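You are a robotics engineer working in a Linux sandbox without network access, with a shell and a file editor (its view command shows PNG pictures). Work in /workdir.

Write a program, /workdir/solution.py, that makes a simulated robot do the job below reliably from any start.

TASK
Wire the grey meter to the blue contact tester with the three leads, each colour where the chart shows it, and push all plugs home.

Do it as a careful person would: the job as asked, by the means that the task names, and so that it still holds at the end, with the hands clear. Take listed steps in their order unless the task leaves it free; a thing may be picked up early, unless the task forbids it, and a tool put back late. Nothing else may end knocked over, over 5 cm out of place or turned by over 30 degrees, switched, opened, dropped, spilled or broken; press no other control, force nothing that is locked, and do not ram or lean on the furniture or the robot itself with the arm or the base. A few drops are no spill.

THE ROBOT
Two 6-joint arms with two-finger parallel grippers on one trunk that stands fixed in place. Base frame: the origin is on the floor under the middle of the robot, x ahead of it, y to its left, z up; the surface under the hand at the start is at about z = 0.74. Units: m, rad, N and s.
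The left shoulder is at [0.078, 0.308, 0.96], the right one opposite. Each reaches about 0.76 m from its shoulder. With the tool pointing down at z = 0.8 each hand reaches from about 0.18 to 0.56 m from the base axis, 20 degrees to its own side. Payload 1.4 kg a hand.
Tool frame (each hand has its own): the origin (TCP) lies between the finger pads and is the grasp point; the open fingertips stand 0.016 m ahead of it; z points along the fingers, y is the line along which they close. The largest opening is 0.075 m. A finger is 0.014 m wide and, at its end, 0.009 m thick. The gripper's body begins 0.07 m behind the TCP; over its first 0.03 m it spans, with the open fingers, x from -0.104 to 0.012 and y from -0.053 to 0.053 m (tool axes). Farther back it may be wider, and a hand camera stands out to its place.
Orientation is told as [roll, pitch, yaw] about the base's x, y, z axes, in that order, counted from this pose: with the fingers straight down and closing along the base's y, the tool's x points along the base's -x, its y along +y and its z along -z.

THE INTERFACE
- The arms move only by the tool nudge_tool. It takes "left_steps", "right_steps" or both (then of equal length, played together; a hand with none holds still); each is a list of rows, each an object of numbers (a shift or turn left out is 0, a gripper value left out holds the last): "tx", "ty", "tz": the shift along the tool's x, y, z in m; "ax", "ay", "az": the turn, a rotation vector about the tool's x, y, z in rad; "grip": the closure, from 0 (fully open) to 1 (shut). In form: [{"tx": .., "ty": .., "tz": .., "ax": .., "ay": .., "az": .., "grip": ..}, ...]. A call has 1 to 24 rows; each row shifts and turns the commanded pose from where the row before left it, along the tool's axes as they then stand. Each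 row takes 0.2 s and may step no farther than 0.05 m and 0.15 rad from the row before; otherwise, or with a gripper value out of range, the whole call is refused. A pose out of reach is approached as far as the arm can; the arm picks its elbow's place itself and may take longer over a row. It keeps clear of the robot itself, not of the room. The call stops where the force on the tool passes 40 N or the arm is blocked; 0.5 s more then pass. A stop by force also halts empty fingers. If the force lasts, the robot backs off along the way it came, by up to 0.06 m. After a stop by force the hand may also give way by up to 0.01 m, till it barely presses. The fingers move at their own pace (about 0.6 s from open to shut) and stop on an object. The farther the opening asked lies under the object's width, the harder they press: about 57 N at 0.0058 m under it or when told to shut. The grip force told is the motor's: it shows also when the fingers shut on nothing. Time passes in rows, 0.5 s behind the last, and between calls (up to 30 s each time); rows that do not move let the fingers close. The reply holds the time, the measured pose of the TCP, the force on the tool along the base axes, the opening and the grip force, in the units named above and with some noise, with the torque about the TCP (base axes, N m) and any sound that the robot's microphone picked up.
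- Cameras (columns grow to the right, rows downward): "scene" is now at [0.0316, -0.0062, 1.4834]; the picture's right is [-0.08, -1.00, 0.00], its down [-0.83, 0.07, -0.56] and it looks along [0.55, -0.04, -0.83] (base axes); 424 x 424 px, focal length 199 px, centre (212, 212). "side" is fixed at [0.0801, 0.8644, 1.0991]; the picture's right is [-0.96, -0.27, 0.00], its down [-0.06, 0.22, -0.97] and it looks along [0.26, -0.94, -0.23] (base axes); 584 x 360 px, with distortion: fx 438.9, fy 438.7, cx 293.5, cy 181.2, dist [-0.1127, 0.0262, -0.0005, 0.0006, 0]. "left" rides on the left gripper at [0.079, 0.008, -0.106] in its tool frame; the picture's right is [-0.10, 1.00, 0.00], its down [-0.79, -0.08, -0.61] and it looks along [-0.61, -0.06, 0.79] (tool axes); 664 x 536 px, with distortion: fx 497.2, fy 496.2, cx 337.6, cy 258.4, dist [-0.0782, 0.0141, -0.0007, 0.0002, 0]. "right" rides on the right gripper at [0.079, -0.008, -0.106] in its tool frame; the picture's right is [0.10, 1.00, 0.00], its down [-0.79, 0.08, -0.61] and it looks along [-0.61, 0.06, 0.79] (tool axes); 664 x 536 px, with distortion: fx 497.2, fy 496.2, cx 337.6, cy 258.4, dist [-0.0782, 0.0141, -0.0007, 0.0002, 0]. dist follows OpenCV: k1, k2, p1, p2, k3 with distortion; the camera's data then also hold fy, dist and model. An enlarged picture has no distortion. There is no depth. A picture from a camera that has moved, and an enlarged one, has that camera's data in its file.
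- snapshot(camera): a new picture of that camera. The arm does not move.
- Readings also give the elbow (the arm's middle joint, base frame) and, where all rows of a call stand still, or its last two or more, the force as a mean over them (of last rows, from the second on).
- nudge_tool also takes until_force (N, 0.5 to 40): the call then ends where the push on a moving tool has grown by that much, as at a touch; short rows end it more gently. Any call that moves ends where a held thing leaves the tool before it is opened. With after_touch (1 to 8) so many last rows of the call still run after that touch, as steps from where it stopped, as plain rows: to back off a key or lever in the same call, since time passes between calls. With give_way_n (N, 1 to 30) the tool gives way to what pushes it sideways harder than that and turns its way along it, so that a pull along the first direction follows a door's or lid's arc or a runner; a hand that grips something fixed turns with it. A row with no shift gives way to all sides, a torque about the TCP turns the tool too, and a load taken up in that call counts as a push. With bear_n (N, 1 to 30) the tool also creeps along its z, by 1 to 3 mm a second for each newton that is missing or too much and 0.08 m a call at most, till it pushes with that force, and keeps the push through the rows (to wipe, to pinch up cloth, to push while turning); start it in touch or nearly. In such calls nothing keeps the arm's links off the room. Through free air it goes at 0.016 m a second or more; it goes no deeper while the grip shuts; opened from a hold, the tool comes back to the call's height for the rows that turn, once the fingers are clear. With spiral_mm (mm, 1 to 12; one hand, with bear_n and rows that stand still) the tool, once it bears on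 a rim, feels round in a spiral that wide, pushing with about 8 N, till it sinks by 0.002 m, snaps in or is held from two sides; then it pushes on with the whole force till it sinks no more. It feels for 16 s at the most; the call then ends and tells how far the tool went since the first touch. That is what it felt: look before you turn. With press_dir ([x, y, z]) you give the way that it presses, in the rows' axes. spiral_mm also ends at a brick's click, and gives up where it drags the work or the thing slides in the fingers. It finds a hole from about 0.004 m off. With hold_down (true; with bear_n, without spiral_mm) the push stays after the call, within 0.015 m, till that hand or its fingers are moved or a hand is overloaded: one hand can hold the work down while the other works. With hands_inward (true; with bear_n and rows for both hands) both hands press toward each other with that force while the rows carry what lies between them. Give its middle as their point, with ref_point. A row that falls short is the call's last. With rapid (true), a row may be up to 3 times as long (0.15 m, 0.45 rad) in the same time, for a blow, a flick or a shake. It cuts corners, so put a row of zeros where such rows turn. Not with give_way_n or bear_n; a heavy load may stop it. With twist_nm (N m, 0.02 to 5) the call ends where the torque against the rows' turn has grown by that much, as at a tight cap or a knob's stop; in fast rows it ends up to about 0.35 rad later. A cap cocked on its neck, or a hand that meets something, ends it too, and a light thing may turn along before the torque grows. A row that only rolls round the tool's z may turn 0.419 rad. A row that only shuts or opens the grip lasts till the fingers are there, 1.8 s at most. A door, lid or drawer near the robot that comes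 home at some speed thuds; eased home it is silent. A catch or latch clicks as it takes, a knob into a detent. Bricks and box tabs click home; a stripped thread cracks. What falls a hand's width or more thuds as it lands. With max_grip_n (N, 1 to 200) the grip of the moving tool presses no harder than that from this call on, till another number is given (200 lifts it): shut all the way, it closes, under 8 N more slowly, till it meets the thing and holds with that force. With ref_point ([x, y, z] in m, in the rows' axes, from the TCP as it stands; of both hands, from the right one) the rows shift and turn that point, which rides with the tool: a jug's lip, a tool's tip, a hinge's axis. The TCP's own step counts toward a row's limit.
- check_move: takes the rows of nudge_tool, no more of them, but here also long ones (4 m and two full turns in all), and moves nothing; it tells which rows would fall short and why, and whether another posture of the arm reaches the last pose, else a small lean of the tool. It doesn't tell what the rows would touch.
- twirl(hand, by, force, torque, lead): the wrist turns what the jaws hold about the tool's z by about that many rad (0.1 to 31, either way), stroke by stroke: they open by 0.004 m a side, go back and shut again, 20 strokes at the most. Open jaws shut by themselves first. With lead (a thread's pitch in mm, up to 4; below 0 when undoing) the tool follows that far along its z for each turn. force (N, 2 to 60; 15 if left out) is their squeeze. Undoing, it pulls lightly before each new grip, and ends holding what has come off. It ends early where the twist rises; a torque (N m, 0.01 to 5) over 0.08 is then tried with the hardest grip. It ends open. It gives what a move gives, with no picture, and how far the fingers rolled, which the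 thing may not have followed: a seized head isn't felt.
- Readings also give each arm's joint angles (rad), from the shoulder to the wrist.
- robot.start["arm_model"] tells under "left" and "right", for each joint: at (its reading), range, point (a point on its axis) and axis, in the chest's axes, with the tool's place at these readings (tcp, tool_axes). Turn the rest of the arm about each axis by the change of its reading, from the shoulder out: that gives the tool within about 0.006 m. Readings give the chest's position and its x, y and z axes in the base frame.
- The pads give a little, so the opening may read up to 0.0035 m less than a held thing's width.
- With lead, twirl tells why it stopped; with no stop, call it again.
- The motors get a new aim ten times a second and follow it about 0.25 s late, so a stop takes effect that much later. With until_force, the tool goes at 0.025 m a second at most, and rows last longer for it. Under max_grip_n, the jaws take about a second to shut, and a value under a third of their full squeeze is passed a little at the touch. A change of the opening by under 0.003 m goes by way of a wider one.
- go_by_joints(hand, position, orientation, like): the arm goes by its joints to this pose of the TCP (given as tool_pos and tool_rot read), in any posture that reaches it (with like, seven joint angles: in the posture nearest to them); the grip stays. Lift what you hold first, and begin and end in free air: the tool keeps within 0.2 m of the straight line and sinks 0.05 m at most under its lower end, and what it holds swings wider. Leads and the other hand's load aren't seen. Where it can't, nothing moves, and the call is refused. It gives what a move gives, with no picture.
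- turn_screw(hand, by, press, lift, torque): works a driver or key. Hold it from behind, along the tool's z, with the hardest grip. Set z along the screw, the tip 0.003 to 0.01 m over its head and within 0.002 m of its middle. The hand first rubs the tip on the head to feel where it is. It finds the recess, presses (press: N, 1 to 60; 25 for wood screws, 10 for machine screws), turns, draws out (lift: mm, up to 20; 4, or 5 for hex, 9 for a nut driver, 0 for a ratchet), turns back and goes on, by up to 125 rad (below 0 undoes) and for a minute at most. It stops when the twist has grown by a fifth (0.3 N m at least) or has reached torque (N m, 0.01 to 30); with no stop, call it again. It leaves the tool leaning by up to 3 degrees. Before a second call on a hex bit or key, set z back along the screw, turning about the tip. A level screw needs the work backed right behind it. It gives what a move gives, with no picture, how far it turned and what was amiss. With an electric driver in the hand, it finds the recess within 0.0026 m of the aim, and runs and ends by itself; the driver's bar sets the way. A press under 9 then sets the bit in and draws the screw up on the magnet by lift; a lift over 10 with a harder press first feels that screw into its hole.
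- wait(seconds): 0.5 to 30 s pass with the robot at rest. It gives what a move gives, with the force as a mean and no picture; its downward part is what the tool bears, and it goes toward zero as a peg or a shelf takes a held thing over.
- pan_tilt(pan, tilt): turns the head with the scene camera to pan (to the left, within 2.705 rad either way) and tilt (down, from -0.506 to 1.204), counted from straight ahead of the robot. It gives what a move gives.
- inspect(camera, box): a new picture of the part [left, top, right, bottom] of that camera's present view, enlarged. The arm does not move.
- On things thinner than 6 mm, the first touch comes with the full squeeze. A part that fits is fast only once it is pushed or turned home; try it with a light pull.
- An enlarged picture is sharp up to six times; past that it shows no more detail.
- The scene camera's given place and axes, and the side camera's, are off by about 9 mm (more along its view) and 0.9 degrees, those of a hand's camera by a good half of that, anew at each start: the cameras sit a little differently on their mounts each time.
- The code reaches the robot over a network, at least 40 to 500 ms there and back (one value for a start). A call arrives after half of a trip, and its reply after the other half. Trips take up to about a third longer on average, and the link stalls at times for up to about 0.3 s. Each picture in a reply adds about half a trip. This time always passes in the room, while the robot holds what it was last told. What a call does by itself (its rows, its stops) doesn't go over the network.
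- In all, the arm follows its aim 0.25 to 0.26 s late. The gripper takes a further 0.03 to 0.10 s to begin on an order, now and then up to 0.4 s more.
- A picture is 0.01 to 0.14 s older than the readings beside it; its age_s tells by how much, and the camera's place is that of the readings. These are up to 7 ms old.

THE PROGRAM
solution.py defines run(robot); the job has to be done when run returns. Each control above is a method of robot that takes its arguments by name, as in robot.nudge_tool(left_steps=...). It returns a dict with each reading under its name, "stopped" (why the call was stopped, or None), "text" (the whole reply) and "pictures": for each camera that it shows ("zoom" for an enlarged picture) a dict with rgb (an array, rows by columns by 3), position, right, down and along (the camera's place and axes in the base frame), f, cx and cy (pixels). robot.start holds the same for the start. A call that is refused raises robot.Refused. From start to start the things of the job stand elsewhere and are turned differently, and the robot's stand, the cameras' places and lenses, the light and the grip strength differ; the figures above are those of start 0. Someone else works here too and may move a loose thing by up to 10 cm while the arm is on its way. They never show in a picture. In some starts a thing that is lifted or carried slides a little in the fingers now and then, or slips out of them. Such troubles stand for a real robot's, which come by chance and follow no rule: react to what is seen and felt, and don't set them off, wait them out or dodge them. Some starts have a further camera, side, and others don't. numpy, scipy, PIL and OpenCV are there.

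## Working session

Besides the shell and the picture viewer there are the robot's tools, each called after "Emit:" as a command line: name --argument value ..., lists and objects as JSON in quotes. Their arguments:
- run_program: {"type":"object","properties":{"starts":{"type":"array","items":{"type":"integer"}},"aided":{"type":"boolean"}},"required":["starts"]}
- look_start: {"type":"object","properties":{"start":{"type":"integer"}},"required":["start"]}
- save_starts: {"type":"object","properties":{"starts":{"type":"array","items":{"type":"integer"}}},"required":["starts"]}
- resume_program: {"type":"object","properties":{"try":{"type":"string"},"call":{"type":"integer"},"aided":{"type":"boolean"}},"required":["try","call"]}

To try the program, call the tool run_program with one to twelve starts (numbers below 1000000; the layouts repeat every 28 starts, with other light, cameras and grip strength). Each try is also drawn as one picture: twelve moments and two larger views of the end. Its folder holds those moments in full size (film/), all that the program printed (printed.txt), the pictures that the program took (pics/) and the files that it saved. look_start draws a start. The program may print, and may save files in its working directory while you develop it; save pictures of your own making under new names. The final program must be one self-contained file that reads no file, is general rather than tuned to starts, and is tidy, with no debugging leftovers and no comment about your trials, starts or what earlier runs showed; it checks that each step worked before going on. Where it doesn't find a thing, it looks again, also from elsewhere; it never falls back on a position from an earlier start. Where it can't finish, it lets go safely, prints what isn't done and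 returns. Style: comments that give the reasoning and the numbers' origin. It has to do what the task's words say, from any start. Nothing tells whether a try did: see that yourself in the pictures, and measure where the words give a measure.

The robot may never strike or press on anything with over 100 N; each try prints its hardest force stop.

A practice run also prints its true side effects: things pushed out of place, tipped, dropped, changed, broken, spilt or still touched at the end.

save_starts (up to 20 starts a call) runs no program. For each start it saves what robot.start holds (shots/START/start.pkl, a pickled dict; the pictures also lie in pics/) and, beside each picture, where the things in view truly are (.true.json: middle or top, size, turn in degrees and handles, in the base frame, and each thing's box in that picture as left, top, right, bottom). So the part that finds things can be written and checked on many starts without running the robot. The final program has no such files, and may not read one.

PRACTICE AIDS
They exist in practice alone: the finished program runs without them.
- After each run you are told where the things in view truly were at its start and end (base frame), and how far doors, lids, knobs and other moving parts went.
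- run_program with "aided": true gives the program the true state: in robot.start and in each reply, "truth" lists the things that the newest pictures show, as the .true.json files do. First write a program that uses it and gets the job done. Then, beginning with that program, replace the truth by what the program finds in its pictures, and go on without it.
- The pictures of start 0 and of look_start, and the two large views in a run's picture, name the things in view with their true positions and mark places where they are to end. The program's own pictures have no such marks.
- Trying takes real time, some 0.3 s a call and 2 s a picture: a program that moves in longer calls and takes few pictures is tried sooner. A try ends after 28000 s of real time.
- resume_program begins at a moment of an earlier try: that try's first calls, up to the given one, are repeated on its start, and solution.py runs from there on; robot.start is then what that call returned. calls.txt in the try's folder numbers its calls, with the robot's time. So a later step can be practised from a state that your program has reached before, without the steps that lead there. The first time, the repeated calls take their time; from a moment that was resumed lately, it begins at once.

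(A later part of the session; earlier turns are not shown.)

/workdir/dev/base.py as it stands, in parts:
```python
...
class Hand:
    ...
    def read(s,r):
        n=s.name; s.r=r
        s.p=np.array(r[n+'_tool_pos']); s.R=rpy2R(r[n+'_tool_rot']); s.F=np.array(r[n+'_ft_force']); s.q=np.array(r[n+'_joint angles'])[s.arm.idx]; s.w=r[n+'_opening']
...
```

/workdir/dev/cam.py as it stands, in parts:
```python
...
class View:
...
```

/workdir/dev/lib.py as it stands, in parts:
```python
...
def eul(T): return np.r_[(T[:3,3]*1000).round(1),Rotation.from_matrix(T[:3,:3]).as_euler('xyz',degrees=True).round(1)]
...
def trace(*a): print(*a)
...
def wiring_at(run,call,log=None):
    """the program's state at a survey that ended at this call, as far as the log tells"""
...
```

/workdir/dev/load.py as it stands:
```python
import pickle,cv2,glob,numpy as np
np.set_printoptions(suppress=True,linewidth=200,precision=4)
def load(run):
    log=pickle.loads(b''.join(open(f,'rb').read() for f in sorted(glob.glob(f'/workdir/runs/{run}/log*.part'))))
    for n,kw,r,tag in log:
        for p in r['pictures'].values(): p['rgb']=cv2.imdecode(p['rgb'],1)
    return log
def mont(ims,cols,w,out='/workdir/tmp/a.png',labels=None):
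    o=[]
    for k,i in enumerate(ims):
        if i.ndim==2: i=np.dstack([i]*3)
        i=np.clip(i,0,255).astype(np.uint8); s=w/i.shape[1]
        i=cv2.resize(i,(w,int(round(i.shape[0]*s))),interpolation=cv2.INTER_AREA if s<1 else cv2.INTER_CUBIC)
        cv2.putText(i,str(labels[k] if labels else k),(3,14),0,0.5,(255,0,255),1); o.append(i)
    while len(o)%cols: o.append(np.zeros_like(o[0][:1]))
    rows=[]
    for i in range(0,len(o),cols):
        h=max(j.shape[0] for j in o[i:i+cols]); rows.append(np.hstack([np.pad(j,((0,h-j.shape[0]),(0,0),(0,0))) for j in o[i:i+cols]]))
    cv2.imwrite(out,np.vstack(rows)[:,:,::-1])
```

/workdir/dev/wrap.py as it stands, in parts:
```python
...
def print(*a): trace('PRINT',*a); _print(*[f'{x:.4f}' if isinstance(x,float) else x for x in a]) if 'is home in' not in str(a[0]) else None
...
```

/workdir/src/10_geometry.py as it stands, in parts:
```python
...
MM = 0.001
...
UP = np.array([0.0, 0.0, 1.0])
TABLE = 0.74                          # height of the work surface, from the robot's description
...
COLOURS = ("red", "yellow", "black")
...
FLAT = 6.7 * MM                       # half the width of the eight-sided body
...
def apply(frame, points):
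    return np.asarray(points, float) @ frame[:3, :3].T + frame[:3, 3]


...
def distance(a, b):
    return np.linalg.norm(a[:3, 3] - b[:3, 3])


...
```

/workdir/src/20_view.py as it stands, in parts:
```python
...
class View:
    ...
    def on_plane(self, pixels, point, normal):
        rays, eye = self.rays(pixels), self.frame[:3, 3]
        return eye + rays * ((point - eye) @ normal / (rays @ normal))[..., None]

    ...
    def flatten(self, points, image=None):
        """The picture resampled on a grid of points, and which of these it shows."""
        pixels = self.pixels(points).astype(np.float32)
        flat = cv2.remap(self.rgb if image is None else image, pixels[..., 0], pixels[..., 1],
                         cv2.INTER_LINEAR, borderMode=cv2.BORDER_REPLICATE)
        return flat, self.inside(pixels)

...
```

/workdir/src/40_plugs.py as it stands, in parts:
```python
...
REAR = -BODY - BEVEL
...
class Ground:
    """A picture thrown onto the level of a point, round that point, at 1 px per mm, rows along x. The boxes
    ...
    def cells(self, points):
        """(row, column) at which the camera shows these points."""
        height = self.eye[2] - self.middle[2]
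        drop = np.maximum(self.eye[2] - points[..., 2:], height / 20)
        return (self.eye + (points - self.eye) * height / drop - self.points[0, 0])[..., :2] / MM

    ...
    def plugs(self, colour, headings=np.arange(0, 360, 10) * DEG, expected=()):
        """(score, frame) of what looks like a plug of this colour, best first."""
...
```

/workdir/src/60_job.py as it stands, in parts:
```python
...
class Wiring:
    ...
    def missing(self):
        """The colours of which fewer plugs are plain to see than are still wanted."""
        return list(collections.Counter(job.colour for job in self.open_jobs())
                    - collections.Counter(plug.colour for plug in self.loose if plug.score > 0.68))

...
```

```bash
cd /workdir && cat dev/lib.py; cat tmp/e.py; cat tmp/g.py; cat tmp/t.py; cat dev/ed.py; cat final.sh; cat src/00_head.py; ls runs | tail -30
```

```text
import sys,json,time,pickle,glob; sys.path.insert(0,'/workdir/dev')
from load import *
for f in sorted(glob.glob('/workdir/src/[1-9]*.py')): exec(compile(open(f).read(),f,'exec'))
def start(s): return pickle.load(open(f'/workdir/shots/{s}/start.pkl','rb'))
def things(s):
    th={}
    for c in ['scene','side','left','right']:
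        for x in json.load(open(f'/workdir/shots/{s}/pics/000_{c}.true.json'))['things']:
            if 'lead' not in x['name']: th[(x['name'],tuple(np.round(x['centre'],2)))]=x
    return [x for k,x in sorted(th.items())]
def eul(T): return np.r_[(T[:3,3]*1000).round(1),Rotation.from_matrix(T[:3,:3]).as_euler('xyz',degrees=True).round(1)]
def line3(im,v,a,b,col=(0,255,0),k=1):
    p=(v.pixels(np.linspace(a,b,12))+.5)*k-.5
    cv2.polylines(im,[np.round(p*8).astype(np.int32)],False,col,1,cv2.LINE_AA,3)
class Replay:
    """feeds logged picture replies from index i on"""
    def __init__(s,log,i): s.log=log; s.i=i; s.start=log[0][2]
    def __getattr__(s,name):
        def f(**kw):
            n,k,r,t=s.log[s.i]; s.i+=1; assert n==name,(n,name); return r
        return f
def mosaic(log,i):
    """the head mosaic that begins with the snapshot at index i"""
    view=View(log[i][2]['pictures']['scene'])
    view.rgb=cv2.resize(view.rgb,None,fx=4,fy=4)
    view.size,view.focal,view.centre=view.size*4,view.focal*4,view.centre*4+1.5
    i+=1
    while i<len(log) and log[i][0]=='inspect' and log[i][1]['camera']=='scene':
        tile=View(log[i][2]['pictures']['zoom']); scale=view.focal/tile.focal
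        cv2.warpAffine(tile.rgb,np.c_[np.diag(scale),view.centre-scale*tile.centre],tuple(map(int,view.size)),view.rgb,borderMode=cv2.BORDER_TRANSPARENT); i+=1
    return view
def surveys(log): return [i for i,(n,k,r,t) in enumerate(log) if n=='snapshot' and k['camera']=='scene' and i+1<len(log) and log[i+1][0]=='inspect']
def room_of(run,log):
    d=pickle.load(open(f'/workdir/runs/{run}/room.pkl','rb'))
    rb=Replay(log,0); hands=[Hand(rb,s) for s in('left','right')]; room=Room(hands)
    room.boxes,room.wall,room.middle,room.front=d['boxes'],d['wall'],d['middle'],d.get('front',-0.28)
    for k,v in d['faces'].items(): room.faces[k]=Face.__new__(Face); room.faces[k].__dict__=v
    return room,hands,d['head']
np.set_printoptions(suppress=True,linewidth=200,precision=2)
def trace(*a): print(*a)
RES=[]
JOBS=[Job('red','meter',0),Job('red','tester',1),Job('yellow','meter',1),Job('yellow','tester',3),Job('black','meter',3),Job('black','tester',0)]
def wiring_at(run,call,log=None):
    """the program's state at a survey that ended at this call, as far as the log tells"""
    import re
    log=log or load(run); room,hands,head=room_of(run,log)
    W=Wiring(Replay(log,0)); W.room=room; W.hands=[h for h in hands if h.side in [g.side for g in W.hands]]; W.jobs=list(JOBS); W.head_error=head
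    for k in range(call+1):
        st=log[k][2].get('state')
        if 'left_opening' in log[k][2]:
            for h in hands: h.note(log[k][2])
        if st:
            h=hands[st['side']=='right']; h.tilt,h.offset=st["tilt"],st["offset"]; h.levels={"meter":(h.tilt,h.offset)}; h.mount=inverse(st['pose'])@st['frame']
            if len(st['boxes'])==2: room.boxes=dict(st['boxes'])
    for l in open(f'/workdir/runs/{run}/trace.txt'):
        m=re.match(r"\[(\d+)\] PRINT The (\w+) plug (?:has snapped into|is home in) the (\w+)'s socket (\d)",l)
        if m and int(m[1])<=call: room.seated.add(Job(m[2],m[3],int(m[4])-1))
    i=max(s for s in surveys(log) if s<=call); v=mosaic(log,i); v.frame=shift(*-head)@v.frame
    W.ground=Ground(v,(room.middle@shift(-0.05))[:3,3],0.5,room,W.hands); W.note_plugs(W.ground)
    return W,log
exec(open('/workdir/dev/lib.py').read())
ims=[]
for run,call in (('026_start216',22),('026_start216',385),('026_start188',20),('026_start188',494),('026_start188',522),('026_start188',550)):
    log=load(run); W,_=wiring_at(run,call,log); hand=W.hands[0]; room=W.room; g=W.ground
    i=max(s for s in surveys(log) if s<=call); v=mosaic(log,i); v.frame=shift(*-W.head_error)@v.frame
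    flat=v.flatten(g.points)[0].astype(np.uint8)
    m=(np.dstack([g.match['red']+g.match['yellow'],g.match['yellow']+0.3*g.shown,g.match['black']]).clip(0,1)*255).astype(np.uint8)
    for end in g.lost_ends('black'):
        L=g.lead('black',end); plan=W.plan(JOBS[5],end,g,[hand],('drag',))
        print(run,call,eul(end)[[0,1,5]],len(L),plan and round(plan.cost,1))
        for f in [end]+L: cv2.circle(flat,tuple(g.cells(f[:3,3])[::-1].astype(int).tolist()),2,(0,255,0),1)
    c=g.cells(np.array([0.3,-0.35,0.745])).astype(int); sl=np.s_[c[0]-200:c[0]+200,c[1]-250:c[1]+250]
    ims+=[np.ascontiguousarray(flat[sl][::-1,::-1]),np.ascontiguousarray(m[sl][::-1,::-1])]
mont(ims,4,420)
exec(open('/workdir/dev/lib.py').read())
ims=[]
for spec in sys.argv[1:]:
    run,i,x,y=spec.split(':'); i=int(i); log=load(run); W,_=wiring_at(run,i,log)
    st=log[i][2]['state']; hand=[h for h in W.hands if h.side==st['side']][0]
    v=View(list(log[i][2]['pictures'].values())[0],st['frame'])
    g=Ground(v,np.array([float(x),float(y),TABLE+FLAT]),0.16,W.room,[hand])
    flat=v.flatten(g.points)[0].astype(np.uint8)
    m=(np.dstack([g.match['red']+g.match['yellow'],g.match['yellow']+0.3*g.shown,g.match['black']]).clip(0,1)*255).astype(np.uint8)
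    for c in COLOURS:
        for s,f in g.plugs(c):
            print(run,c,round(float(s),2),eul(f)[[0,1,5]])
            if s>0.6:
                a,b=g.cells(apply(f,[[0,0,0],[REAR,0,0]]))[:,::-1].astype(int); cv2.line(flat,tuple(a.tolist()),tuple(b.tolist()),(0,255,0),1)
    ims+=[flat,m]
mont(ims,4,400)
import sys,re
run=sys.argv[1]; a=int(sys.argv[2]) if len(sys.argv)>2 else 0; b=int(sys.argv[3]) if len(sys.argv)>3 else 10**6
skip=sys.argv[4].split(',') if len(sys.argv)>4 else ['seated','face','relax','held']
P=[]
def flush():
    if P: print(f'[{P[0][0]}] pushes {len(P)}: from {P[0][2]} to {P[-1][2]} F {P[-1][1]} {P[-1][3]}'); P.clear()
for l in open(f'/workdir/runs/{run}/trace.txt'):
    l=re.sub(r'np\.float\d+\(([^)]*)\)',r'\1',l.rstrip()); l=re.sub(r' +',' ',l).replace('[ ','[').replace("'","").replace('.0,',',').replace('.0)',')')
    m=re.match(r'\[(\d+)\] (\w+)',l)
    if not m or not a<=int(m[1])<=b: continue
    if m[2]=='push' and 'allpush' not in skip:
        q=re.match(r'\[(\d+)\] push (\S+) (\[.*?\]) (.*)',l); P.append(q.groups()); continue
    flush()
    if m[2] not in skip: print(l[:250])
flush()
def sub(f,a,b,n=1):
    f='/workdir/src/'+f; s=open(f).read(); assert s.count(a)>=1,(f,a); assert n==0 or s.count(a)==n,(f,a,s.count(a)); open(f,'w').write(s.replace(a,b))
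def between(f,a,b,new):
    """replace from the start of a up to (not including) b"""
    f='/workdir/src/'+f; s=open(f).read(); i=s.index(a); j=s.index(b,i) if b else len(s); open(f,'w').write(s[:i]+new+s[j:])
#!/bin/sh
cd /workdir; cat src/[0-9]*.py | grep -v -E '^\s*(trace\(|RES\.append)' > solution.py; python3 -m py_compile solution.py
awk 'length>120{print FILENAME": "FNR": "length}' solution.py; grep -n -E 'trace|RES|eul\(' solution.py
"""Wire the meter to the contact tester as the chart shows it.

The head reads the chart and finds the boxes and the plugs. Each hand then studies a box's face from close by,
which corrects its motors' readings: these are off by some millimetres and degrees, and a socket takes a pin from
only 1.5 mm off. The plugs go in one at a time. A hand takes a plug by its flats, measures in a picture how it sits
in the fingers and where the socket is, and pushes with a growing force until the plug is heard to snap home. A plug
that cannot be taken so is first laid somewhere else, or drawn into the open by its lead. Before each step and at
the end the head checks all sockets, so whatever went wrong or was moved is taken up again.

Lengths are in m and angles in rad, unless they are marked otherwise. Poses are 4 x 4 matrices in the base frame.
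"""
023_start120
023_start121
023_start122
023_start128
023_start131
023_start132
023_start136
023_start139
024_start114
024_start142
024_start145
024_start146
025_start147
025_start149
025_start150
025_start156
025_start160
025_start164
026_start168
026_start169
026_start176
026_start180
026_start182
026_start183
026_start184
026_start188
026_start192
026_start193
026_start194
026_start216
```

```bash
cd /workdir && python3 tmp/e.py; python3 tmp/t.py 026_start188 0 80; python3 tmp/t.py 026_start188 480 600
```

```text
026_start216 22 [ 181.1 -357.6 -130. ] 19 8.8
026_start216 22 [ 340.  -483.2   20. ] 7 14.4
026_start216 22 [ 362.4 -469.8 -110. ] 4 None
026_start216 22 [ 322.4 -504.8 -110. ] 9 None
026_start216 22 [ 319.  -501.2   20. ] 4 None
026_start216 22 [ 395.  -435.2   20. ] 15 None
026_start216 385 [ 478.8 -395.6  -40. ] 19 9.3
026_start188 20 [ 181.3 -360.4 -130. ] 19 8.7
026_start188 20 [ 438.3 -441.6  140. ] 8 None
026_start188 20 [ 458.3 -464.6  140. ] 5 None
026_start188 20 [ 548.  -559.4  -50. ] 10 None
026_start188 494 [ 167.3 -347.1 -170. ] 19 9.0
026_start188 494 [ 482.2 -388.5  -30. ] 19 9.4
026_start188 522 [ 177.3 -348.3 -140. ] 19 8.7
026_start188 522 [ 453.7 -407.   -90. ] 19 9.1
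026_start188 550 [ 458.8 -401.3  -80. ] 18 8.8
026_start188 550 [ 176.3 -280.3 -140. ] 1 None
[0] mount right None
[2] mount right [0.9 -4.5 -3.1]
[6] wall 0.2723101 -0.39
[11] mount right None
[15] mount right None
[20] loose [(black, 0.8, 479, -187, -50), (red, 0.91, 723, -239, -50), (red, 0.89, 266, -598, -50), (yellow, 0.94, 265, -450, -30), (yellow, 0.86, 555, -57, -30)]
[23] search [0.2 -0.5 0.7] []
[26] search [0.1 -0.5 0.7] []
[30] search [0.2 -0.6 0.7] []
[33] search [0.7 -0.3 0.7] []
[33] JOB (black, meter, 3) right [479. -187.1 746.7 0. 0. -50. ] plug 0.89
[36] see black [482.7 -177.9 743.7 -1.6 -0.6 -44.2] 0.85
[36] anchor [2.6 8.1 -3. ]
[38] see black [477.6 -186.2 749.8 3.9 0.4 -45.3] 0.63
[38] see black [477.6 -186.2 749.8 3.9 0.4 -45.3] 0.63
[38] see black [477.6 -186.2 749.8 3.9 0.4 -45.3] 0.64
[38] see black [477.8 -186.2 749.9 6.8 0. -45. ] 0.63
[38] see black [476.8 -185.7 750.3 1.9 0.4 -45.4] 0.65
[38] see black [476.8 -185.7 750.3 2.1 0.4 -45.4] 0.65
[38] anchor [-3.1 0.6 3.6]
[38] plan plug 0.89 0.00 [-34.2 0. 9.6 180. 45. 180. ] slide 0.00 0.00 0.00
[48] grip 0.60 12.10 [-0.7 0.4 5.3]
[53] line 0.00 0.00
[55] line 0.00 0.00
[58] line 0.00 0.00
[61] pushes 9: from [-13.4 0.9 1.9] to [-2.6 -0.9 -0.2] F 3.50 [-10.7 -2.5 6.3]
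[70] seek [-4.2 0. -0.2] [0, 0, 0, -2, 0, 2, 0]
[71] pushes 3: from [-3.4 -0.2 0.1] to [-0.3 -0.2 0.1] F 5.00 [-10.1 -2.2 3.6] snap
[74] PRINT The black plug is home in the meters socket 4.
[480] pushes 3: from [-7.2 -0.9 -0.5] to [-5.8 -1.3 -0.2] F 3.50 [-9. 0.3 5.3]
[483] seek [-7.3 -0.1 -0.6] [0, 0, 0, -2, 0, 2, 0]
[484] pushes 4: from [-6.9 0. -0.7] to [-3.1 0.1 0.2] F 9.50 [-8.7 -0.2 1.2] snap
[488] PRINT The red plug is home in the testers socket 2.
[494] loose []
[496] search [0.3 -0.4 0.7] []
[496] JOB (black, tester, 0) right [165.7 -337. 746.7 0. 0. 180. ] drag 8.87
[514] drag -3.23 3.30 [238.4 -335.1 755.6 -180. -8. -170. ] [376.2 -310.8 765.6 -180. -8. -170. ] 0.67
[522] loose []
[522] JOB (black, tester, 0) right [176.3 -345.3 746.7 0. 0. -140. ] drag 11.72
[540] drag -3.83 2.60 [284.4 -293.2 755.6 -180. -8. -160. ] [312.2 -135.6 765.6 -180. -8. -160. ] 0.02
[542] STOP stopped in row 16 (right hand): the force on the tool changed by as much as was asked; the commanded pose now lies on the rows line, as far along as the tool got [1.4 -0.5 0.2]
[543] STOP stopped in row 4 (right hand): the force on the tool changed by as much as was asked; the commanded pose now lies on the rows line, as far along as the tool got [2.1 -2.3 0.2]
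[543] PRINT Trying again: something holds the right hand.
[543] EXC
[546] OFF [-17.5 -7.9 -1.1 0.3 -1.3 1.8] [-0.1 0.7 -1.8]
[550] loose []
[552] search [0.2 -0.4 0.7] []
[556] search [0.1 -0.5 0.7] []
[560] search [0.1 -0.5 0.7] []
[563] search [0.3 -0.4 0.7] []
[565] search [0.3 -0.5 0.7] []
[568] search [0.2 -0.6 0.7] []
[572] search [0.5 -0.3 0.7] []
[575] search [0.7 -0.3 0.7] []
[577] search [0.2 -0.3 0.7] []
[579] search [0.3 -0.2 0.7] []
[581] search [0.3 -0.1 0.7] []
[584] search [0.2 -0.3 0.7] []
[587] search [0.4 -0.1 0.7] []
[589] search [0.3 -0.3 0.7] []
[591] search [0.3 -0.3 0.7] []
[593] search [0.4 -0.2 0.7] []
[595] search [0.5 -0. 0.7] []
[597] search [0.3 -0.4 0.7] []
[599] search [0.5 -0.1 0.7] []
```

View /workdir/tmp/a.png

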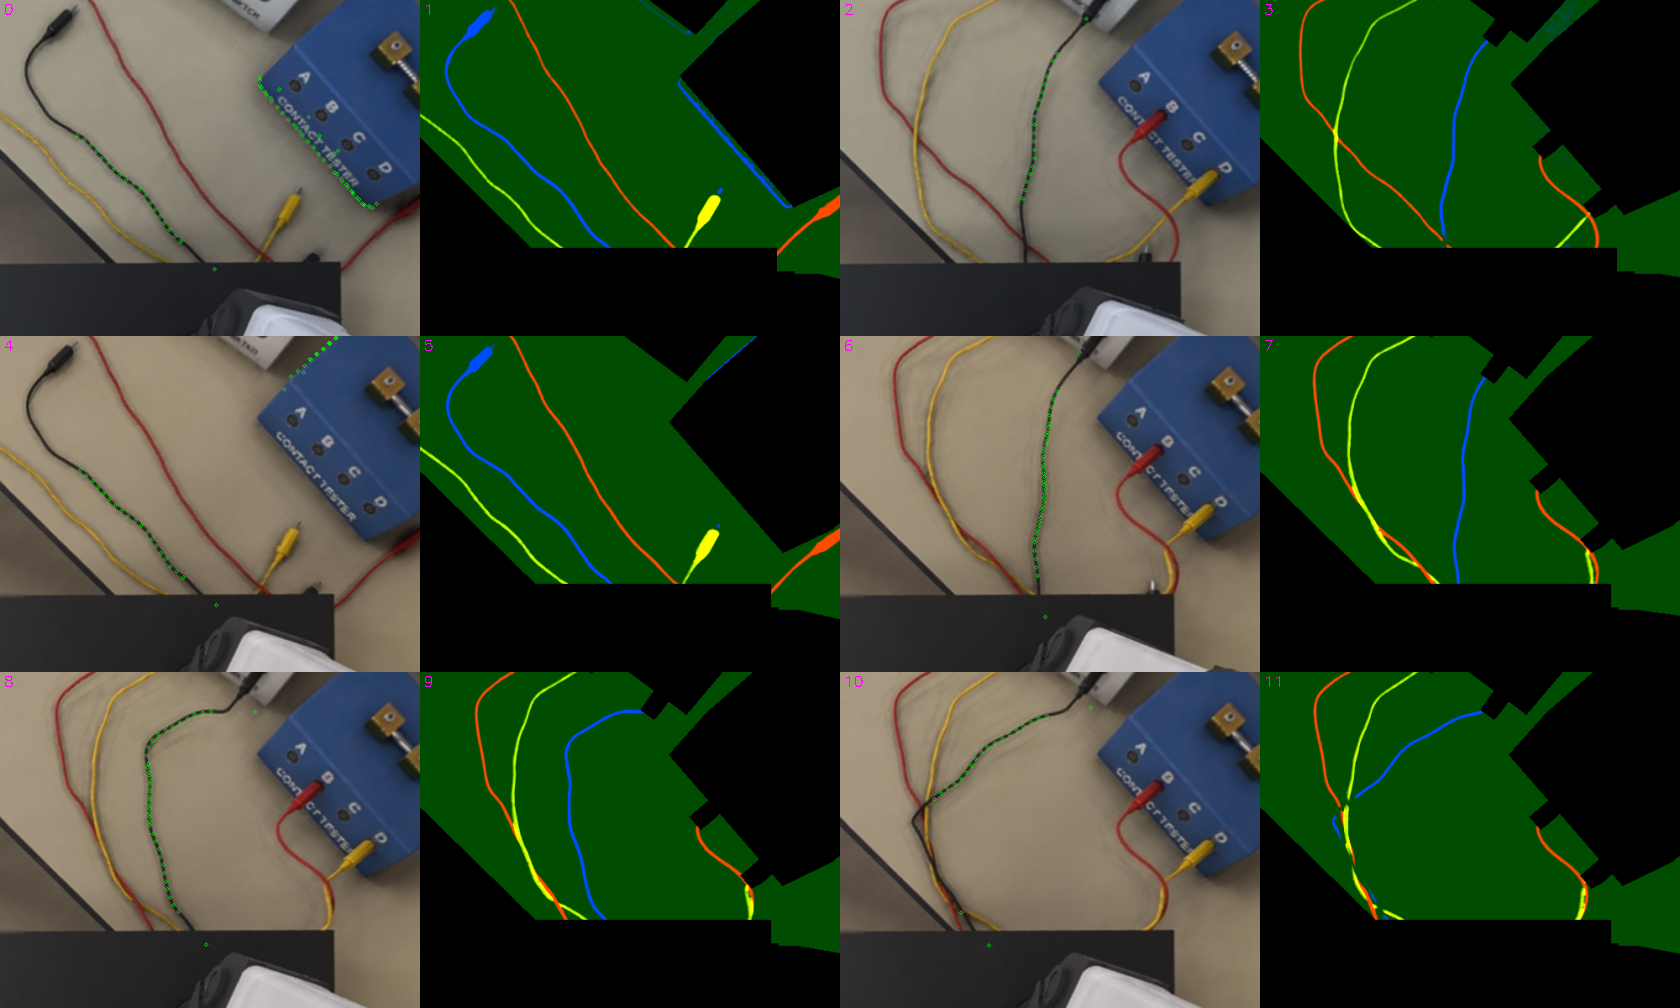

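```bash
cd /workdir && python3 tmp/t.py 026_start216 0 40; cat > tmp/g2.py <<'E'
exec(open('/workdir/dev/lib.py').read())
import re
ims=[]
for run in sys.argv[1:]:
    log=load(run)
    n=0
    for l in open(f'/workdir/runs/{run}/trace.txt'):
        m=re.match(r'\[(\d+)\] search \[(.*?)\]',l)
        if not m or n>=2: continue
        n+=1
        i=int(m[1]); W,_=wiring_at(run,i,log)
        st=log[i][2]['state']; hand=[h for h in W.hands if h.side==st['side']][0]
        v=View(list(log[i][2]['pictures'].values())[0],st['frame'])
        g=Ground(v,np.array([0.19,-0.47,TABLE+FLAT]),0.16,W.room,[hand],14*MM)
        flat=v.flatten(g.points)[0].astype(np.uint8)
        m=(np.dstack([g.match['red']+g.match['yellow'],g.match['yellow']+0.3*g.shown,g.match['black']]).clip(0,1)*255).astype(np.uint8)
        for c in ['black']:
            for s,f in g.plugs(c):
                print(run,i,c,round(float(s),2),eul(f)[[0,1,5]],'eye',eul(v.frame)[:3])
                a,b=g.cells(apply(f,[[0,0,0],[REAR,0,0]]))[:,::-1].astype(int); cv2.line(flat,tuple(a.tolist()),tuple(b.tolist()),(0,255,0),1)
        ims+=[cv2.resize(v.rgb.astype(np.uint8),(396,320)),np.ascontiguousarray(flat[::-1,::-1]),np.ascontiguousarray(m[::-1,::-1])]
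mont(ims,6,300)
E
python3 tmp/g2.py 026_start216 026_start188 025_start160 023_start132
```

```text
[0] mount right None
[2] mount right [4.4 -7.9 -2.4]
[6] wall 0.3428471 -0.39
[11] mount right None
[15] mount right [0.4 0.1 -0.5]
[22] loose [(black, 0.82, 484, -184, -40), (red, 0.89, 727, -237, -50), (red, 0.85, 265, -601, -50), (yellow, 0.93, 263, -450, -30), (yellow, 0.84, 556, -54, -30)]
[25] search [0.2 -0.5 0.7] []
[27] search [0.1 -0.5 0.7] []
[31] search [0.2 -0.6 0.7] []
[34] search [0.1 -0.6 0.7] []
[34] JOB (black, meter, 3) right [483.5 -183.6 746.7 0. 0. -40. ] plug 0.89
[37] see black [484.4 -179.9 743.7 -1.6 -1.2 -44.9] 0.81
[37] anchor [1.7 4.6 -3. ]
[39] see black [485.8 -186.2 748.9 0.7 -2.4 -45.7] 0.52
[39] see black [485.9 -186.3 748.8 0.6 -2.4 -45.7] 0.51
[39] see black [484.5 -185.2 749.4 4.7 -1.7 -45.5] 0.51
[39] see black [485.6 -186. 748.9 0.9 -2.3 -45.7] 0.54
[39] see black [482. -183.2 750.1 9.7 0.1 -45.1] 0.58
[39] see black [481.7 -182.9 750.3 9.1 -0.4 -45.1] 0.56
[39] see black [485.8 -186.2 748.9 0.7 -2.3 -45.7] 0.52
[39] see black [482.1 -183.3 750.1 9.6 0. -45.1] 0.56
[39] see black [478.7 -180.8 751.4 3. 0.7 -45.1] 0.63
[39] see black [486.7 -187.1 748.5 -0.1 -2.1 -46.3] 0.53
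[39] see black [485.9 -186.3 748.8 0.6 -2.4 -45.7] 0.51
[39] see black [485.8 -186.2 748.9 0.7 -2.3 -45.7] 0.51
[39] see black [485.8 -186.2 748.9 0.7 -2.3 -45.7] 0.52
[39] see black [485.8 -186.2 748.9 0.7 -2.4 -45.7] 0.52
[39] see black [483.6 -184.5 749.7 6.8 -1.3 -45.4] 0.52
[39] see black [482. -183.2 750.1 10.1 0.3 -45.1] 0.57
[39] see black [478.2 -180.5 751.7 1.9 0.7 -45.2] 0.71
[39] see black [482. -183.2 750.1 10.1 0.2 -45.1] 0.57
[39] see black [487.6 -187.7 748.6 -11.9 -1. -45.8] 0.51
[39] see black [487.4 -187.6 748.7 -12.5 -0.9 -45.7] 0.51
[39] see black [487.6 -187.7 748.6 -11.8 -1. -45.7] 0.51
[39] see black [485.8 -186.2 748.9 0.7 -2.4 -45.7] 0.52
[39] see black [485.9 -186.3 748.8 0.6 -2.4 -45.7] 0.51
[39] see black [484.4 -185. 749.3 4.6 -1.5 -45.4] 0.50
[39] see black [504.3 -203.5 741.4 10.7 -7.1 -46.8] 0.43
[39] see black [514. -211.6 737.3 2. 1.2 -45. ] 0.46
[39] see black [503.4 -202.7 741.9 10.6 -9.1 -47.1] 0.40
[39] anchor [-4.5 4. 5. ]
[39] plan plug 0.89 0.00 [-34.2 0. 9.6 180. 45. 180. ] slide 0.00 0.00 0.00
026_start216 27 black 0.53 [ 175.3 -472.1  -50. ] eye [  22.1 -425.3  991.3]
026_start188 26 black 0.56 [ 177.1 -472.3  -40. ] eye [  -3.8 -463.2  991.1]
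023_start132 24 black 0.71 [ 180.3 -481.1  -50. ] eye [ 105.4 -438.6  923.5]
023_start132 42 black 0.73 [ 180.3 -480.1  -50. ] eye [ 107.5 -438.1  922.5]
```

View /workdir/tmp/a.png

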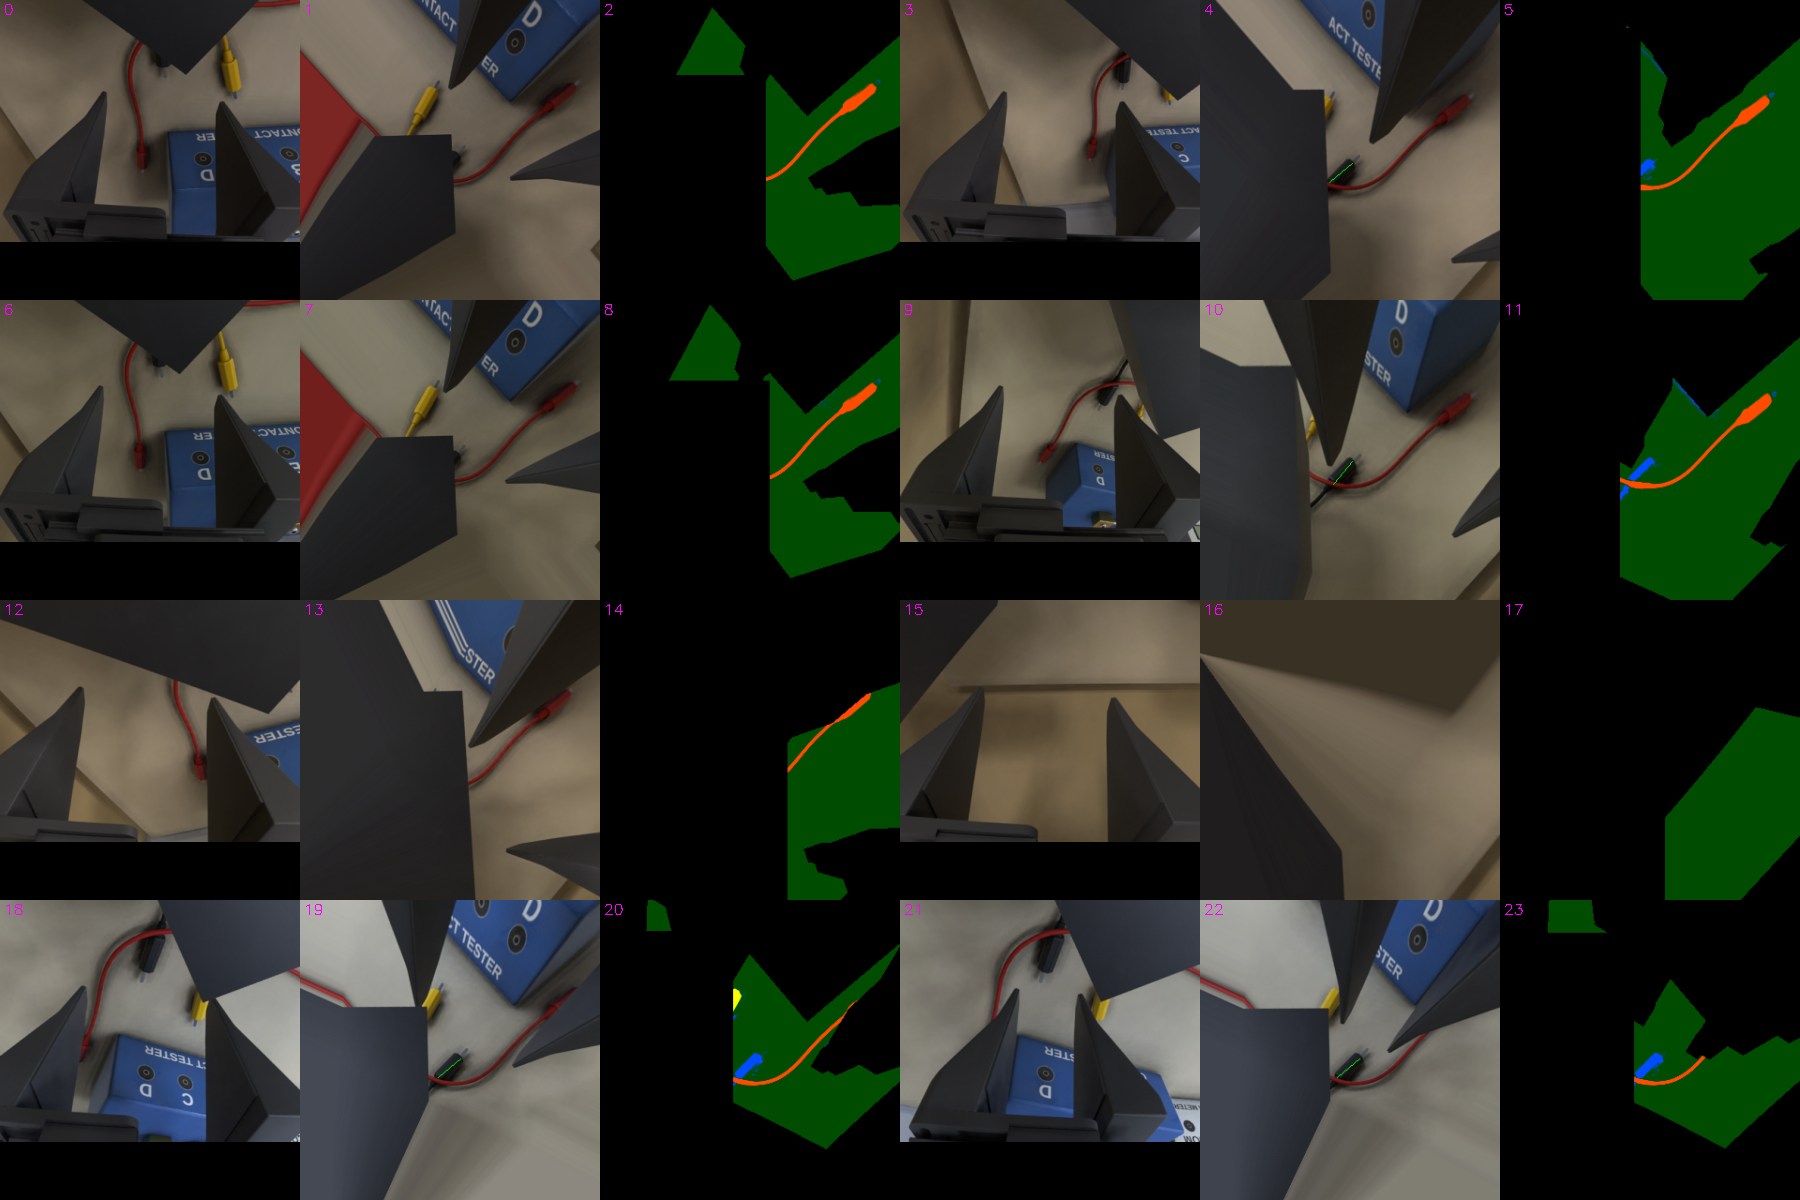

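```bash
cd /workdir && cat > tmp/g3.py <<'E'
exec(open('/workdir/dev/lib.py').read())
import re,os
from multiprocessing import Pool
def one(run):
    out=[]
    calls=[]
    for l in open(f'/workdir/runs/{run}/trace.txt'):
        m=re.match(r'\[(\d+)\] search \[(.*?)\]',l)
        if m: calls.append(int(m[1]))
    if not calls: return out
    log=load(run)
    for i in calls[:8]:
        try:
            W,_=wiring_at(run,i,log)
        except Exception as e: out.append(f'{run} {i} ERR {e}'); continue
        st=log[i][2]['state']; hand=[h for h in W.hands if h.side==st['side']][0]
        v=View(list(log[i][2]['pictures'].values())[0],st['frame'])
        p=v.on_plane(np.array([332,130.]),UP*(TABLE+FLAT),UP)
        g=Ground(v,p,0.16,W.room,[hand],14*MM)
        for c in COLOURS:
            for s,f in g.plugs(c):
                known=any(o.colour==c and distance(o.frame,f)<35*MM for o in W.loose)
                if not known: out.append(f"{run} {i} {c} {s:.2f} {eul(f)[[0,1,5]].round()} missing {W.missing()}")
    return out
runs=[r for r in sorted(os.listdir('/workdir/runs')) if r[:3]>='022' and os.path.exists(f'/workdir/runs/{r}/trace.txt')]
with Pool(4) as P:
    for o in P.imap(one,runs):
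        for l in o: print(l)
E
nproc; time python3 tmp/g3.py
```

```text
2
023_start122 24 yellow 0.86 [618. 123.   0.] missing ['yellow']
023_start122 27 yellow 0.91 [ 585. -388.    0.] missing ['yellow']
023_start128 21 red 0.95 [ 168. -563.  -60.] missing ['red', 'yellow']
023_start128 21 yellow 0.76 [ 193. -533.  -50.] missing ['red', 'yellow']
023_start128 31 red 0.95 [ 168. -564.  -60.] missing ['red', 'yellow']
023_start128 31 yellow 0.78 [ 192. -534.  -50.] missing ['red', 'yellow']
023_start128 35 red 0.93 [ 168. -566.  -50.] missing ['red', 'yellow']
023_start128 35 yellow 0.96 [ 189. -541.  -50.] missing ['red', 'yellow']
023_start128 37 red 0.52 [ 617. -169.  120.] missing ['red', 'yellow', 'black']
023_start128 37 black 0.84 [ 648. -274.  -60.] missing ['red', 'yellow', 'black']
023_start128 45 black 0.51 [ 629. -226.  110.] missing ['red', 'yellow', 'black']
023_start132 24 black 0.72 [ 180. -480.  -50.] missing ['red', 'black']
023_start132 42 black 0.73 [ 181. -481.  -50.] missing ['red', 'black']
023_start132 80 black 0.70 [ 166. -578.  -50.] missing ['black']
023_start136 20 yellow 0.97 [ 189. -532.  -40.] missing ['red', 'yellow', 'black']
023_start136 20 black 0.56 [ 282. -466.  -50.] missing ['red', 'yellow', 'black']
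025_start150 26 yellow 0.90 [610. 128.   0.] missing ['yellow']
025_start150 29 yellow 0.79 [ 586. -387.    0.] missing ['yellow']
025_start156 20 red 0.86 [ 170. -569.  -60.] missing ['red', 'yellow']
025_start156 20 yellow 0.79 [ 194. -538.  -50.] missing ['red', 'yellow']
025_start156 31 black 0.50 [ 257. -436.  130.] missing ['red', 'yellow']
025_start156 37 red 0.92 [ 172. -566.  -50.] missing ['red', 'yellow']
025_start156 37 red 0.47 [ 138. -526.  130.] missing ['red', 'yellow']
025_start156 119 yellow 1.00 [ 196. -540.  -50.] missing ['yellow', 'black']
025_start156 119 black 0.61 [ 288. -474.  -50.] missing ['yellow', 'black']
025_start156 119 black 0.46 [ 259. -424.  110.] missing ['yellow', 'black']
025_start156 154 black 0.53 [ 289. -469.  -50.] missing ['black']
025_start156 154 black 0.47 [ 262. -425.  120.] missing ['black']
025_start160 22 red 0.63 [ 244. -590.  -50.] missing ['red', 'black']
025_start160 29 red 0.86 [ 239. -593.  -50.] missing ['red', 'yellow', 'black']
025_start160 29 black 0.54 [ 173. -474.  -60.] missing ['red', 'yellow', 'black']
025_start160 60 black 0.89 [ 190. -470.  -40.] missing ['red', 'black']
025_start160 94 red 0.58 [ 235. -575.  -50.] missing ['red', 'black']
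025_start160 112 red 0.47 [ 225. -546. -140.] missing ['red', 'black']
025_start160 112 black 0.76 [ 185. -446.  -40.] missing ['red', 'black']
025_start164 22 red 0.79 [ 220. -640.  -40.] missing ['red', 'yellow']
025_start164 22 yellow 0.95 [ 193. -539.  -40.] missing ['red', 'yellow']
025_start164 40 red 0.49 [ 201. -612.    0.] missing ['red', 'yellow']
025_start164 40 yellow 0.99 [ 194. -532.  -40.] missing ['red', 'yellow']
026_start169 278 yellow 0.84 [ 322. -379.  -30.] missing ['yellow']
026_start184 20 red 0.98 [ 176. -566.  -50.] missing ['red', 'yellow']
026_start184 20 yellow 0.73 [ 194. -535.  -50.] missing ['red', 'yellow']
026_start184 24 red 0.96 [ 172. -567.  -50.] missing ['red', 'yellow']
026_start184 24 yellow 0.93 [ 192. -540.  -50.] missing ['red', 'yellow']
026_start184 26 red 0.99 [ 173. -564.  -50.] missing ['red', 'yellow']
026_start184 26 yellow 0.97 [ 194. -538.  -50.] missing ['red', 'yellow']
026_start184 30 black 0.88 [ 648. -268.  -60.] missing ['red', 'yellow', 'black']
026_start184 32 red 0.83 [ 179. -580.  -60.] missing ['red']
026_start188 23 red 0.86 [ 255. -598.  -50.] missing ['red', 'black']
026_start188 26 red 0.90 [ 243. -594.  -50.] missing ['red', 'black']
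026_start188 26 black 0.56 [ 178. -472.  -40.] missing ['red', 'black']
026_start188 30 red 0.75 [ 249. -594.  -50.] missing ['red', 'black']
026_start188 33 red 0.97 [ 728. -233.  -50.] missing ['red', 'yellow', 'black']
026_start188 424 red 0.93 [ 266. -598.  -30.] missing ['red', 'black']
026_start188 424 black 0.47 [ 192. -475.  -20.] missing ['red', 'black']
026_start188 552 red 0.47 [ 183. -481.  180.] missing ['black']
026_start188 552 yellow 0.46 [ 220. -472.   20.] missing ['black']
026_start188 552 yellow 0.45 [ 153. -386.  100.] missing ['black']
026_start192 21 yellow 1.00 [ 188. -536.  -40.] missing ['red', 'yellow']
026_start192 21 black 0.47 [ 248. -429.  130.] missing ['red', 'yellow']
026_start193 230 black 0.76 [520. 136. -50.] missing ['black']
026_start216 25 red 0.90 [ 254. -597.  -50.] missing ['red', 'black']
026_start216 27 red 0.88 [ 241. -592.  -50.] missing ['red', 'black']
026_start216 27 black 0.54 [ 174. -473.  -50.] missing ['red', 'black']
026_start216 31 red 0.94 [ 251. -602.  -50.] missing ['red', 'black']
026_start216 31 black 0.45 [ 182. -475.  -30.] missing ['red', 'black']
026_start216 298 red 0.92 [ 262. -598.  -30.] missing ['red', 'black']
026_start216 298 black 0.47 [ 194. -460.   30.] missing ['red', 'black']
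real	3m34.013s
user	6m30.957s
sys	0m11.905s
```

```bash
cd /workdir && python3 tmp/t.py 026_start176 180 640 seated,face,relax,held,see,line,seek | cut -c1-220
```

```text
[180] loose [(black, 0.9, 661, 147, 80), (red, 0.83, 217, 541, 40), (yellow, 0.96, 710, 115, 50)]
[180] JOB (red, meter, 0) left [217.4 541. 746.7 0. 0. 40. ] plug 3.56
[184] anchor [-8.7 17. -4.2]
[188] anchor [-8.5 1.8 4. ]
[188] plan plug 4.14 -30.00 [-34.2 0. 9.6 180. 45. 180. ] slide 0.00 0.00 0.00
[195] grip 1.71 12.00 [-1.1 0.4 0.9]
[199] STOP stopped in row 17 (left hand): the held thing left the tool; the commanded pose is now the measured one [-1.9 1. -1.2]
[199] PRINT Trying again: the left hand has lost its hold.
[199] EXC
[206] loose [(black, 0.89, 661, 147, 80), (red, 0.97, 303, 413, -40), (yellow, 0.95, 710, 115, 50)]
[206] JOB (red, meter, 0) left [303.4 413.3 746.7 0. 0. -40. ] drag 8.52
[223] drag -3.81 3.60 [250.3 460.5 754.8 180. 0. -40. ] [214. 477.4 764.8 180. 0. -40. ] 0.32
[232] loose [(black, 0.89, 661, 147, 80), (red, 0.93, 273, 433, -30), (yellow, 0.95, 710, 115, 50)]
[232] JOB (red, meter, 0) left [272.9 433.4 746.7 0. 0. -30. ] plug 2.79
[235] anchor [-0. 0. -9.1]
[238] anchor [1.2 -6.2 -1.6]
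[238] plan plug 1.93 0.00 [-34.2 0. 9.6 180. 45. 180. ] slide 0.00 0.00 0.00
[246] grip 3.16 12.00 [-0.5 0. 3.3]
[248] covered 0.21
[248] PRINT Trying again: another lead lies between the fingers with the red plug.
[248] EXC
[269] loose [(black, 0.89, 661, 146, 80), (red, 0.95, 277, 433, -30), (yellow, 0.95, 710, 115, 50)]
[269] JOB (red, meter, 0) left [276.9 433.4 746.7 0. 0. -30. ] carry 7.07
[272] anchor [-13.5 21.9 -12.2]
[274] anchor [-0.7 -6.2 1.6]
[274] plan carry 7.59 -10.00 [-24.8 0. 9.6 180. 45. 180. ] slide 0.00 0.00 0.00
[283] grip 2.35 11.90 [-0.2 1.2 1.3]
[290] STOP stopped in row 2 (left hand): the force on the tool passed its limit at 40 N (the readings are from after the stop); the commanded pose is now the measured one [0.2 -0.7 -0.6]
[290] PRINT Trying again: the left arm was stopped (stopped in row 2 (left hand): the force on the tool passed its limit at 40 N (the readings are from after the stop); the commanded pose is now the measured one).
[290] EXC
[294] STOP stopped in row 2 (left hand): the force on the tool passed its limit at 40 N (the readings are from after the stop); the commanded pose is now the measured one [0.3 -0.7 -0.8]
[294] PRINT Laying the plug down did not work: the left arm was stopped (stopped in row 2 (left hand): the force on the tool passed its limit at 40 N (the readings are from after the stop); the commanded pose is now the 
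[314] loose [(black, 0.88, 662, 148, 80), (red, 0.97, 280, 433, -40), (yellow, 0.95, 711, 116, 50)]
[314] JOB (black, tester, 0) left [661.8 147.9 746.7 0. 0. 80. ] plug 4.93
[317] anchor [-5.4 -10.4 -1.4]
[320] anchor [7. 5.2 3.2]
[320] plan carry 10.53 -50.00 [-24.8 0. 9.6 180. 45. 180. ] slide 0.00 0.00 0.00
[338] grip 0.84 11.80 [-4.4 2.2 3. ]
[371] loose [(black, 0.88, 578, 163, 80), (red, 0.95, 280, 433, -40), (yellow, 0.96, 710, 115, 50)]
[371] JOB (black, tester, 0) left [577.8 162.9 746.7 0. 0. 80. ] plug 3.25
[373] anchor [1.2 -5.3 -3. ]
[377] anchor [-2.9 -3.5 -0.4]
[377] plan plug 3.80 -30.00 [-33. 0. 9.6 180. 45. 180. ] slide 0.00 0.00 0.00
[390] grip 0.85 11.70 [-2.6 0.8 4.1]
[411] pushes 7: from [-14.3 0. 1.3] to [-6.5 0.9 -0.2] F 3.50 [-5.4 2.3 1.6]
[419] pushes 6: from [-7.8 -0.4 -0.5] to [-2.9 0.3 0.5] F 9.50 [-8.8 -0.5 0.6] snap
[425] PRINT The black plug is home in the testers socket 1.
[432] loose [(red, 0.96, 281, 432, -40), (yellow, 0.96, 710, 115, 50)]
[432] JOB (red, meter, 0) left [281.4 432.3 746.7 0. 0. -40. ] carry 10.75
[434] anchor [-4.3 4.1 -6.4]
[437] anchor [-7.5 11.2 -0.6]
[437] plan carry 10.60 0.00 [-16.5 0. 10.1 180. -8. -0. ] slide 0.00 0.00 0.00
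[442] grip 2.79 12.70 [-0.6 -1.3 1.2]
[460] loose [(red, 0.91, 262, 412, 90), (yellow, 0.95, 711, 116, 50)]
[460] JOB (red, meter, 0) left [262.3 412.1 746.7 0. 0. 90. ] drag 8.92
[483] drag -8.58 3.20 [273.7 331.6 755.6 -180. -8. 120. ] [284.1 293. 765.6 -180. -8. 120. ] 0.23
[493] loose [(red, 0.96, 255, 372, 110), (yellow, 0.91, 712, 116, 50)]
[493] JOB (red, meter, 0) left [255.3 372.3 746.7 0. 0. 110. ] plug 3.17
[495] anchor [0.2 3.8 -9.8]
[497] PRINT Trying again: the hands camera does not show the red plug.
[497] EXC
[502] loose [(red, 0.96, 254, 373, 110), (yellow, 0.91, 712, 116, 50)]
[502] JOB (red, meter, 0) left [254.3 373.3 746.7 0. 0. 110. ] carry 5.55
[505] anchor [0.1 -0.4 -7.9]
[508] PRINT Trying again: the hands camera does not show the red plug.
[508] EXC
[513] loose [(red, 0.97, 254, 373, 110), (yellow, 0.91, 712, 116, 50)]
[513] JOB (red, meter, 0) left [254.3 373.3 746.7 0. 0. 110. ] plug 5.93
[516] anchor [1.4 3.1 -10.1]
[518] PRINT Trying again: the hands camera does not show the red plug.
[518] EXC
[523] loose [(red, 0.96, 254, 373, 110), (yellow, 0.91, 712, 116, 50)]
[523] JOB (red, meter, 0) left [254.3 373.3 746.7 0. 0. 110. ] carry 8.52
[526] anchor [-0.2 -0. -8.5]
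[529] anchor [-1. -10.3 -0.5]
[529] plan plug 8.48 -10.00 [-34.2 0. 9.6 180. 45. 180. ] slide 0.00 0.00 0.00
[531] anchor [0.3 7.3 0.4]
[531] plan carry 8.58 0.00 [-21.8 0. 10.6 180. 30. 180. ] slide 0.00 0.00 0.00
[540] grip 1.83 12.00 [0.5 -0.3 1.3]
[556] loose [(red, 0.9, 407, 244, 50), (yellow, 0.91, 712, 116, 50)]
[556] JOB (red, meter, 0) left [406.6 243.7 746.7 0. 0. 50. ] plug 1.29
[559] anchor [-1.9 -4.4 -0.2]
[561] anchor [-4.2 -5.8 -0.2]
[561] plan plug 1.22 0.00 [-34.2 0. 9.6 180. 45. 180. ] slide 19.00 0.00 0.00
[575] grip -3.42 11.60 [-0.8 0.7 0.6]
[593] pushes 9: from [-13.5 -1.3 2.3] to [-2.3 0.9 -1.4] F 3.50 [-9.7 1. 3.8]
[603] pushes 8: from [-4.3 -0.1 -1.7] to [1.3 -0.5 0.4] F 12.50 [-9.6 1. -2.7] snap
[611] PRINT The red plug is home in the meters socket 1.
[619] loose [(yellow, 0.91, 712, 116, 50)]
[619] JOB (yellow, tester, 3) left [711.6 115.7 746.7 0. 0. 50. ] drag 9.55
[631] drag 4.53 3.50 [571.3 41.4 756.1 -180. 30. 140. ] [525.4 80. 766.1 -180. 30. 140. ] 0.25
[640] loose [(yellow, 0.96, 689, 106, 30)]
[640] JOB (yellow, tester, 3) left [688.9 105.9 746.7 0. 0. 30. ] plug 2.59
```

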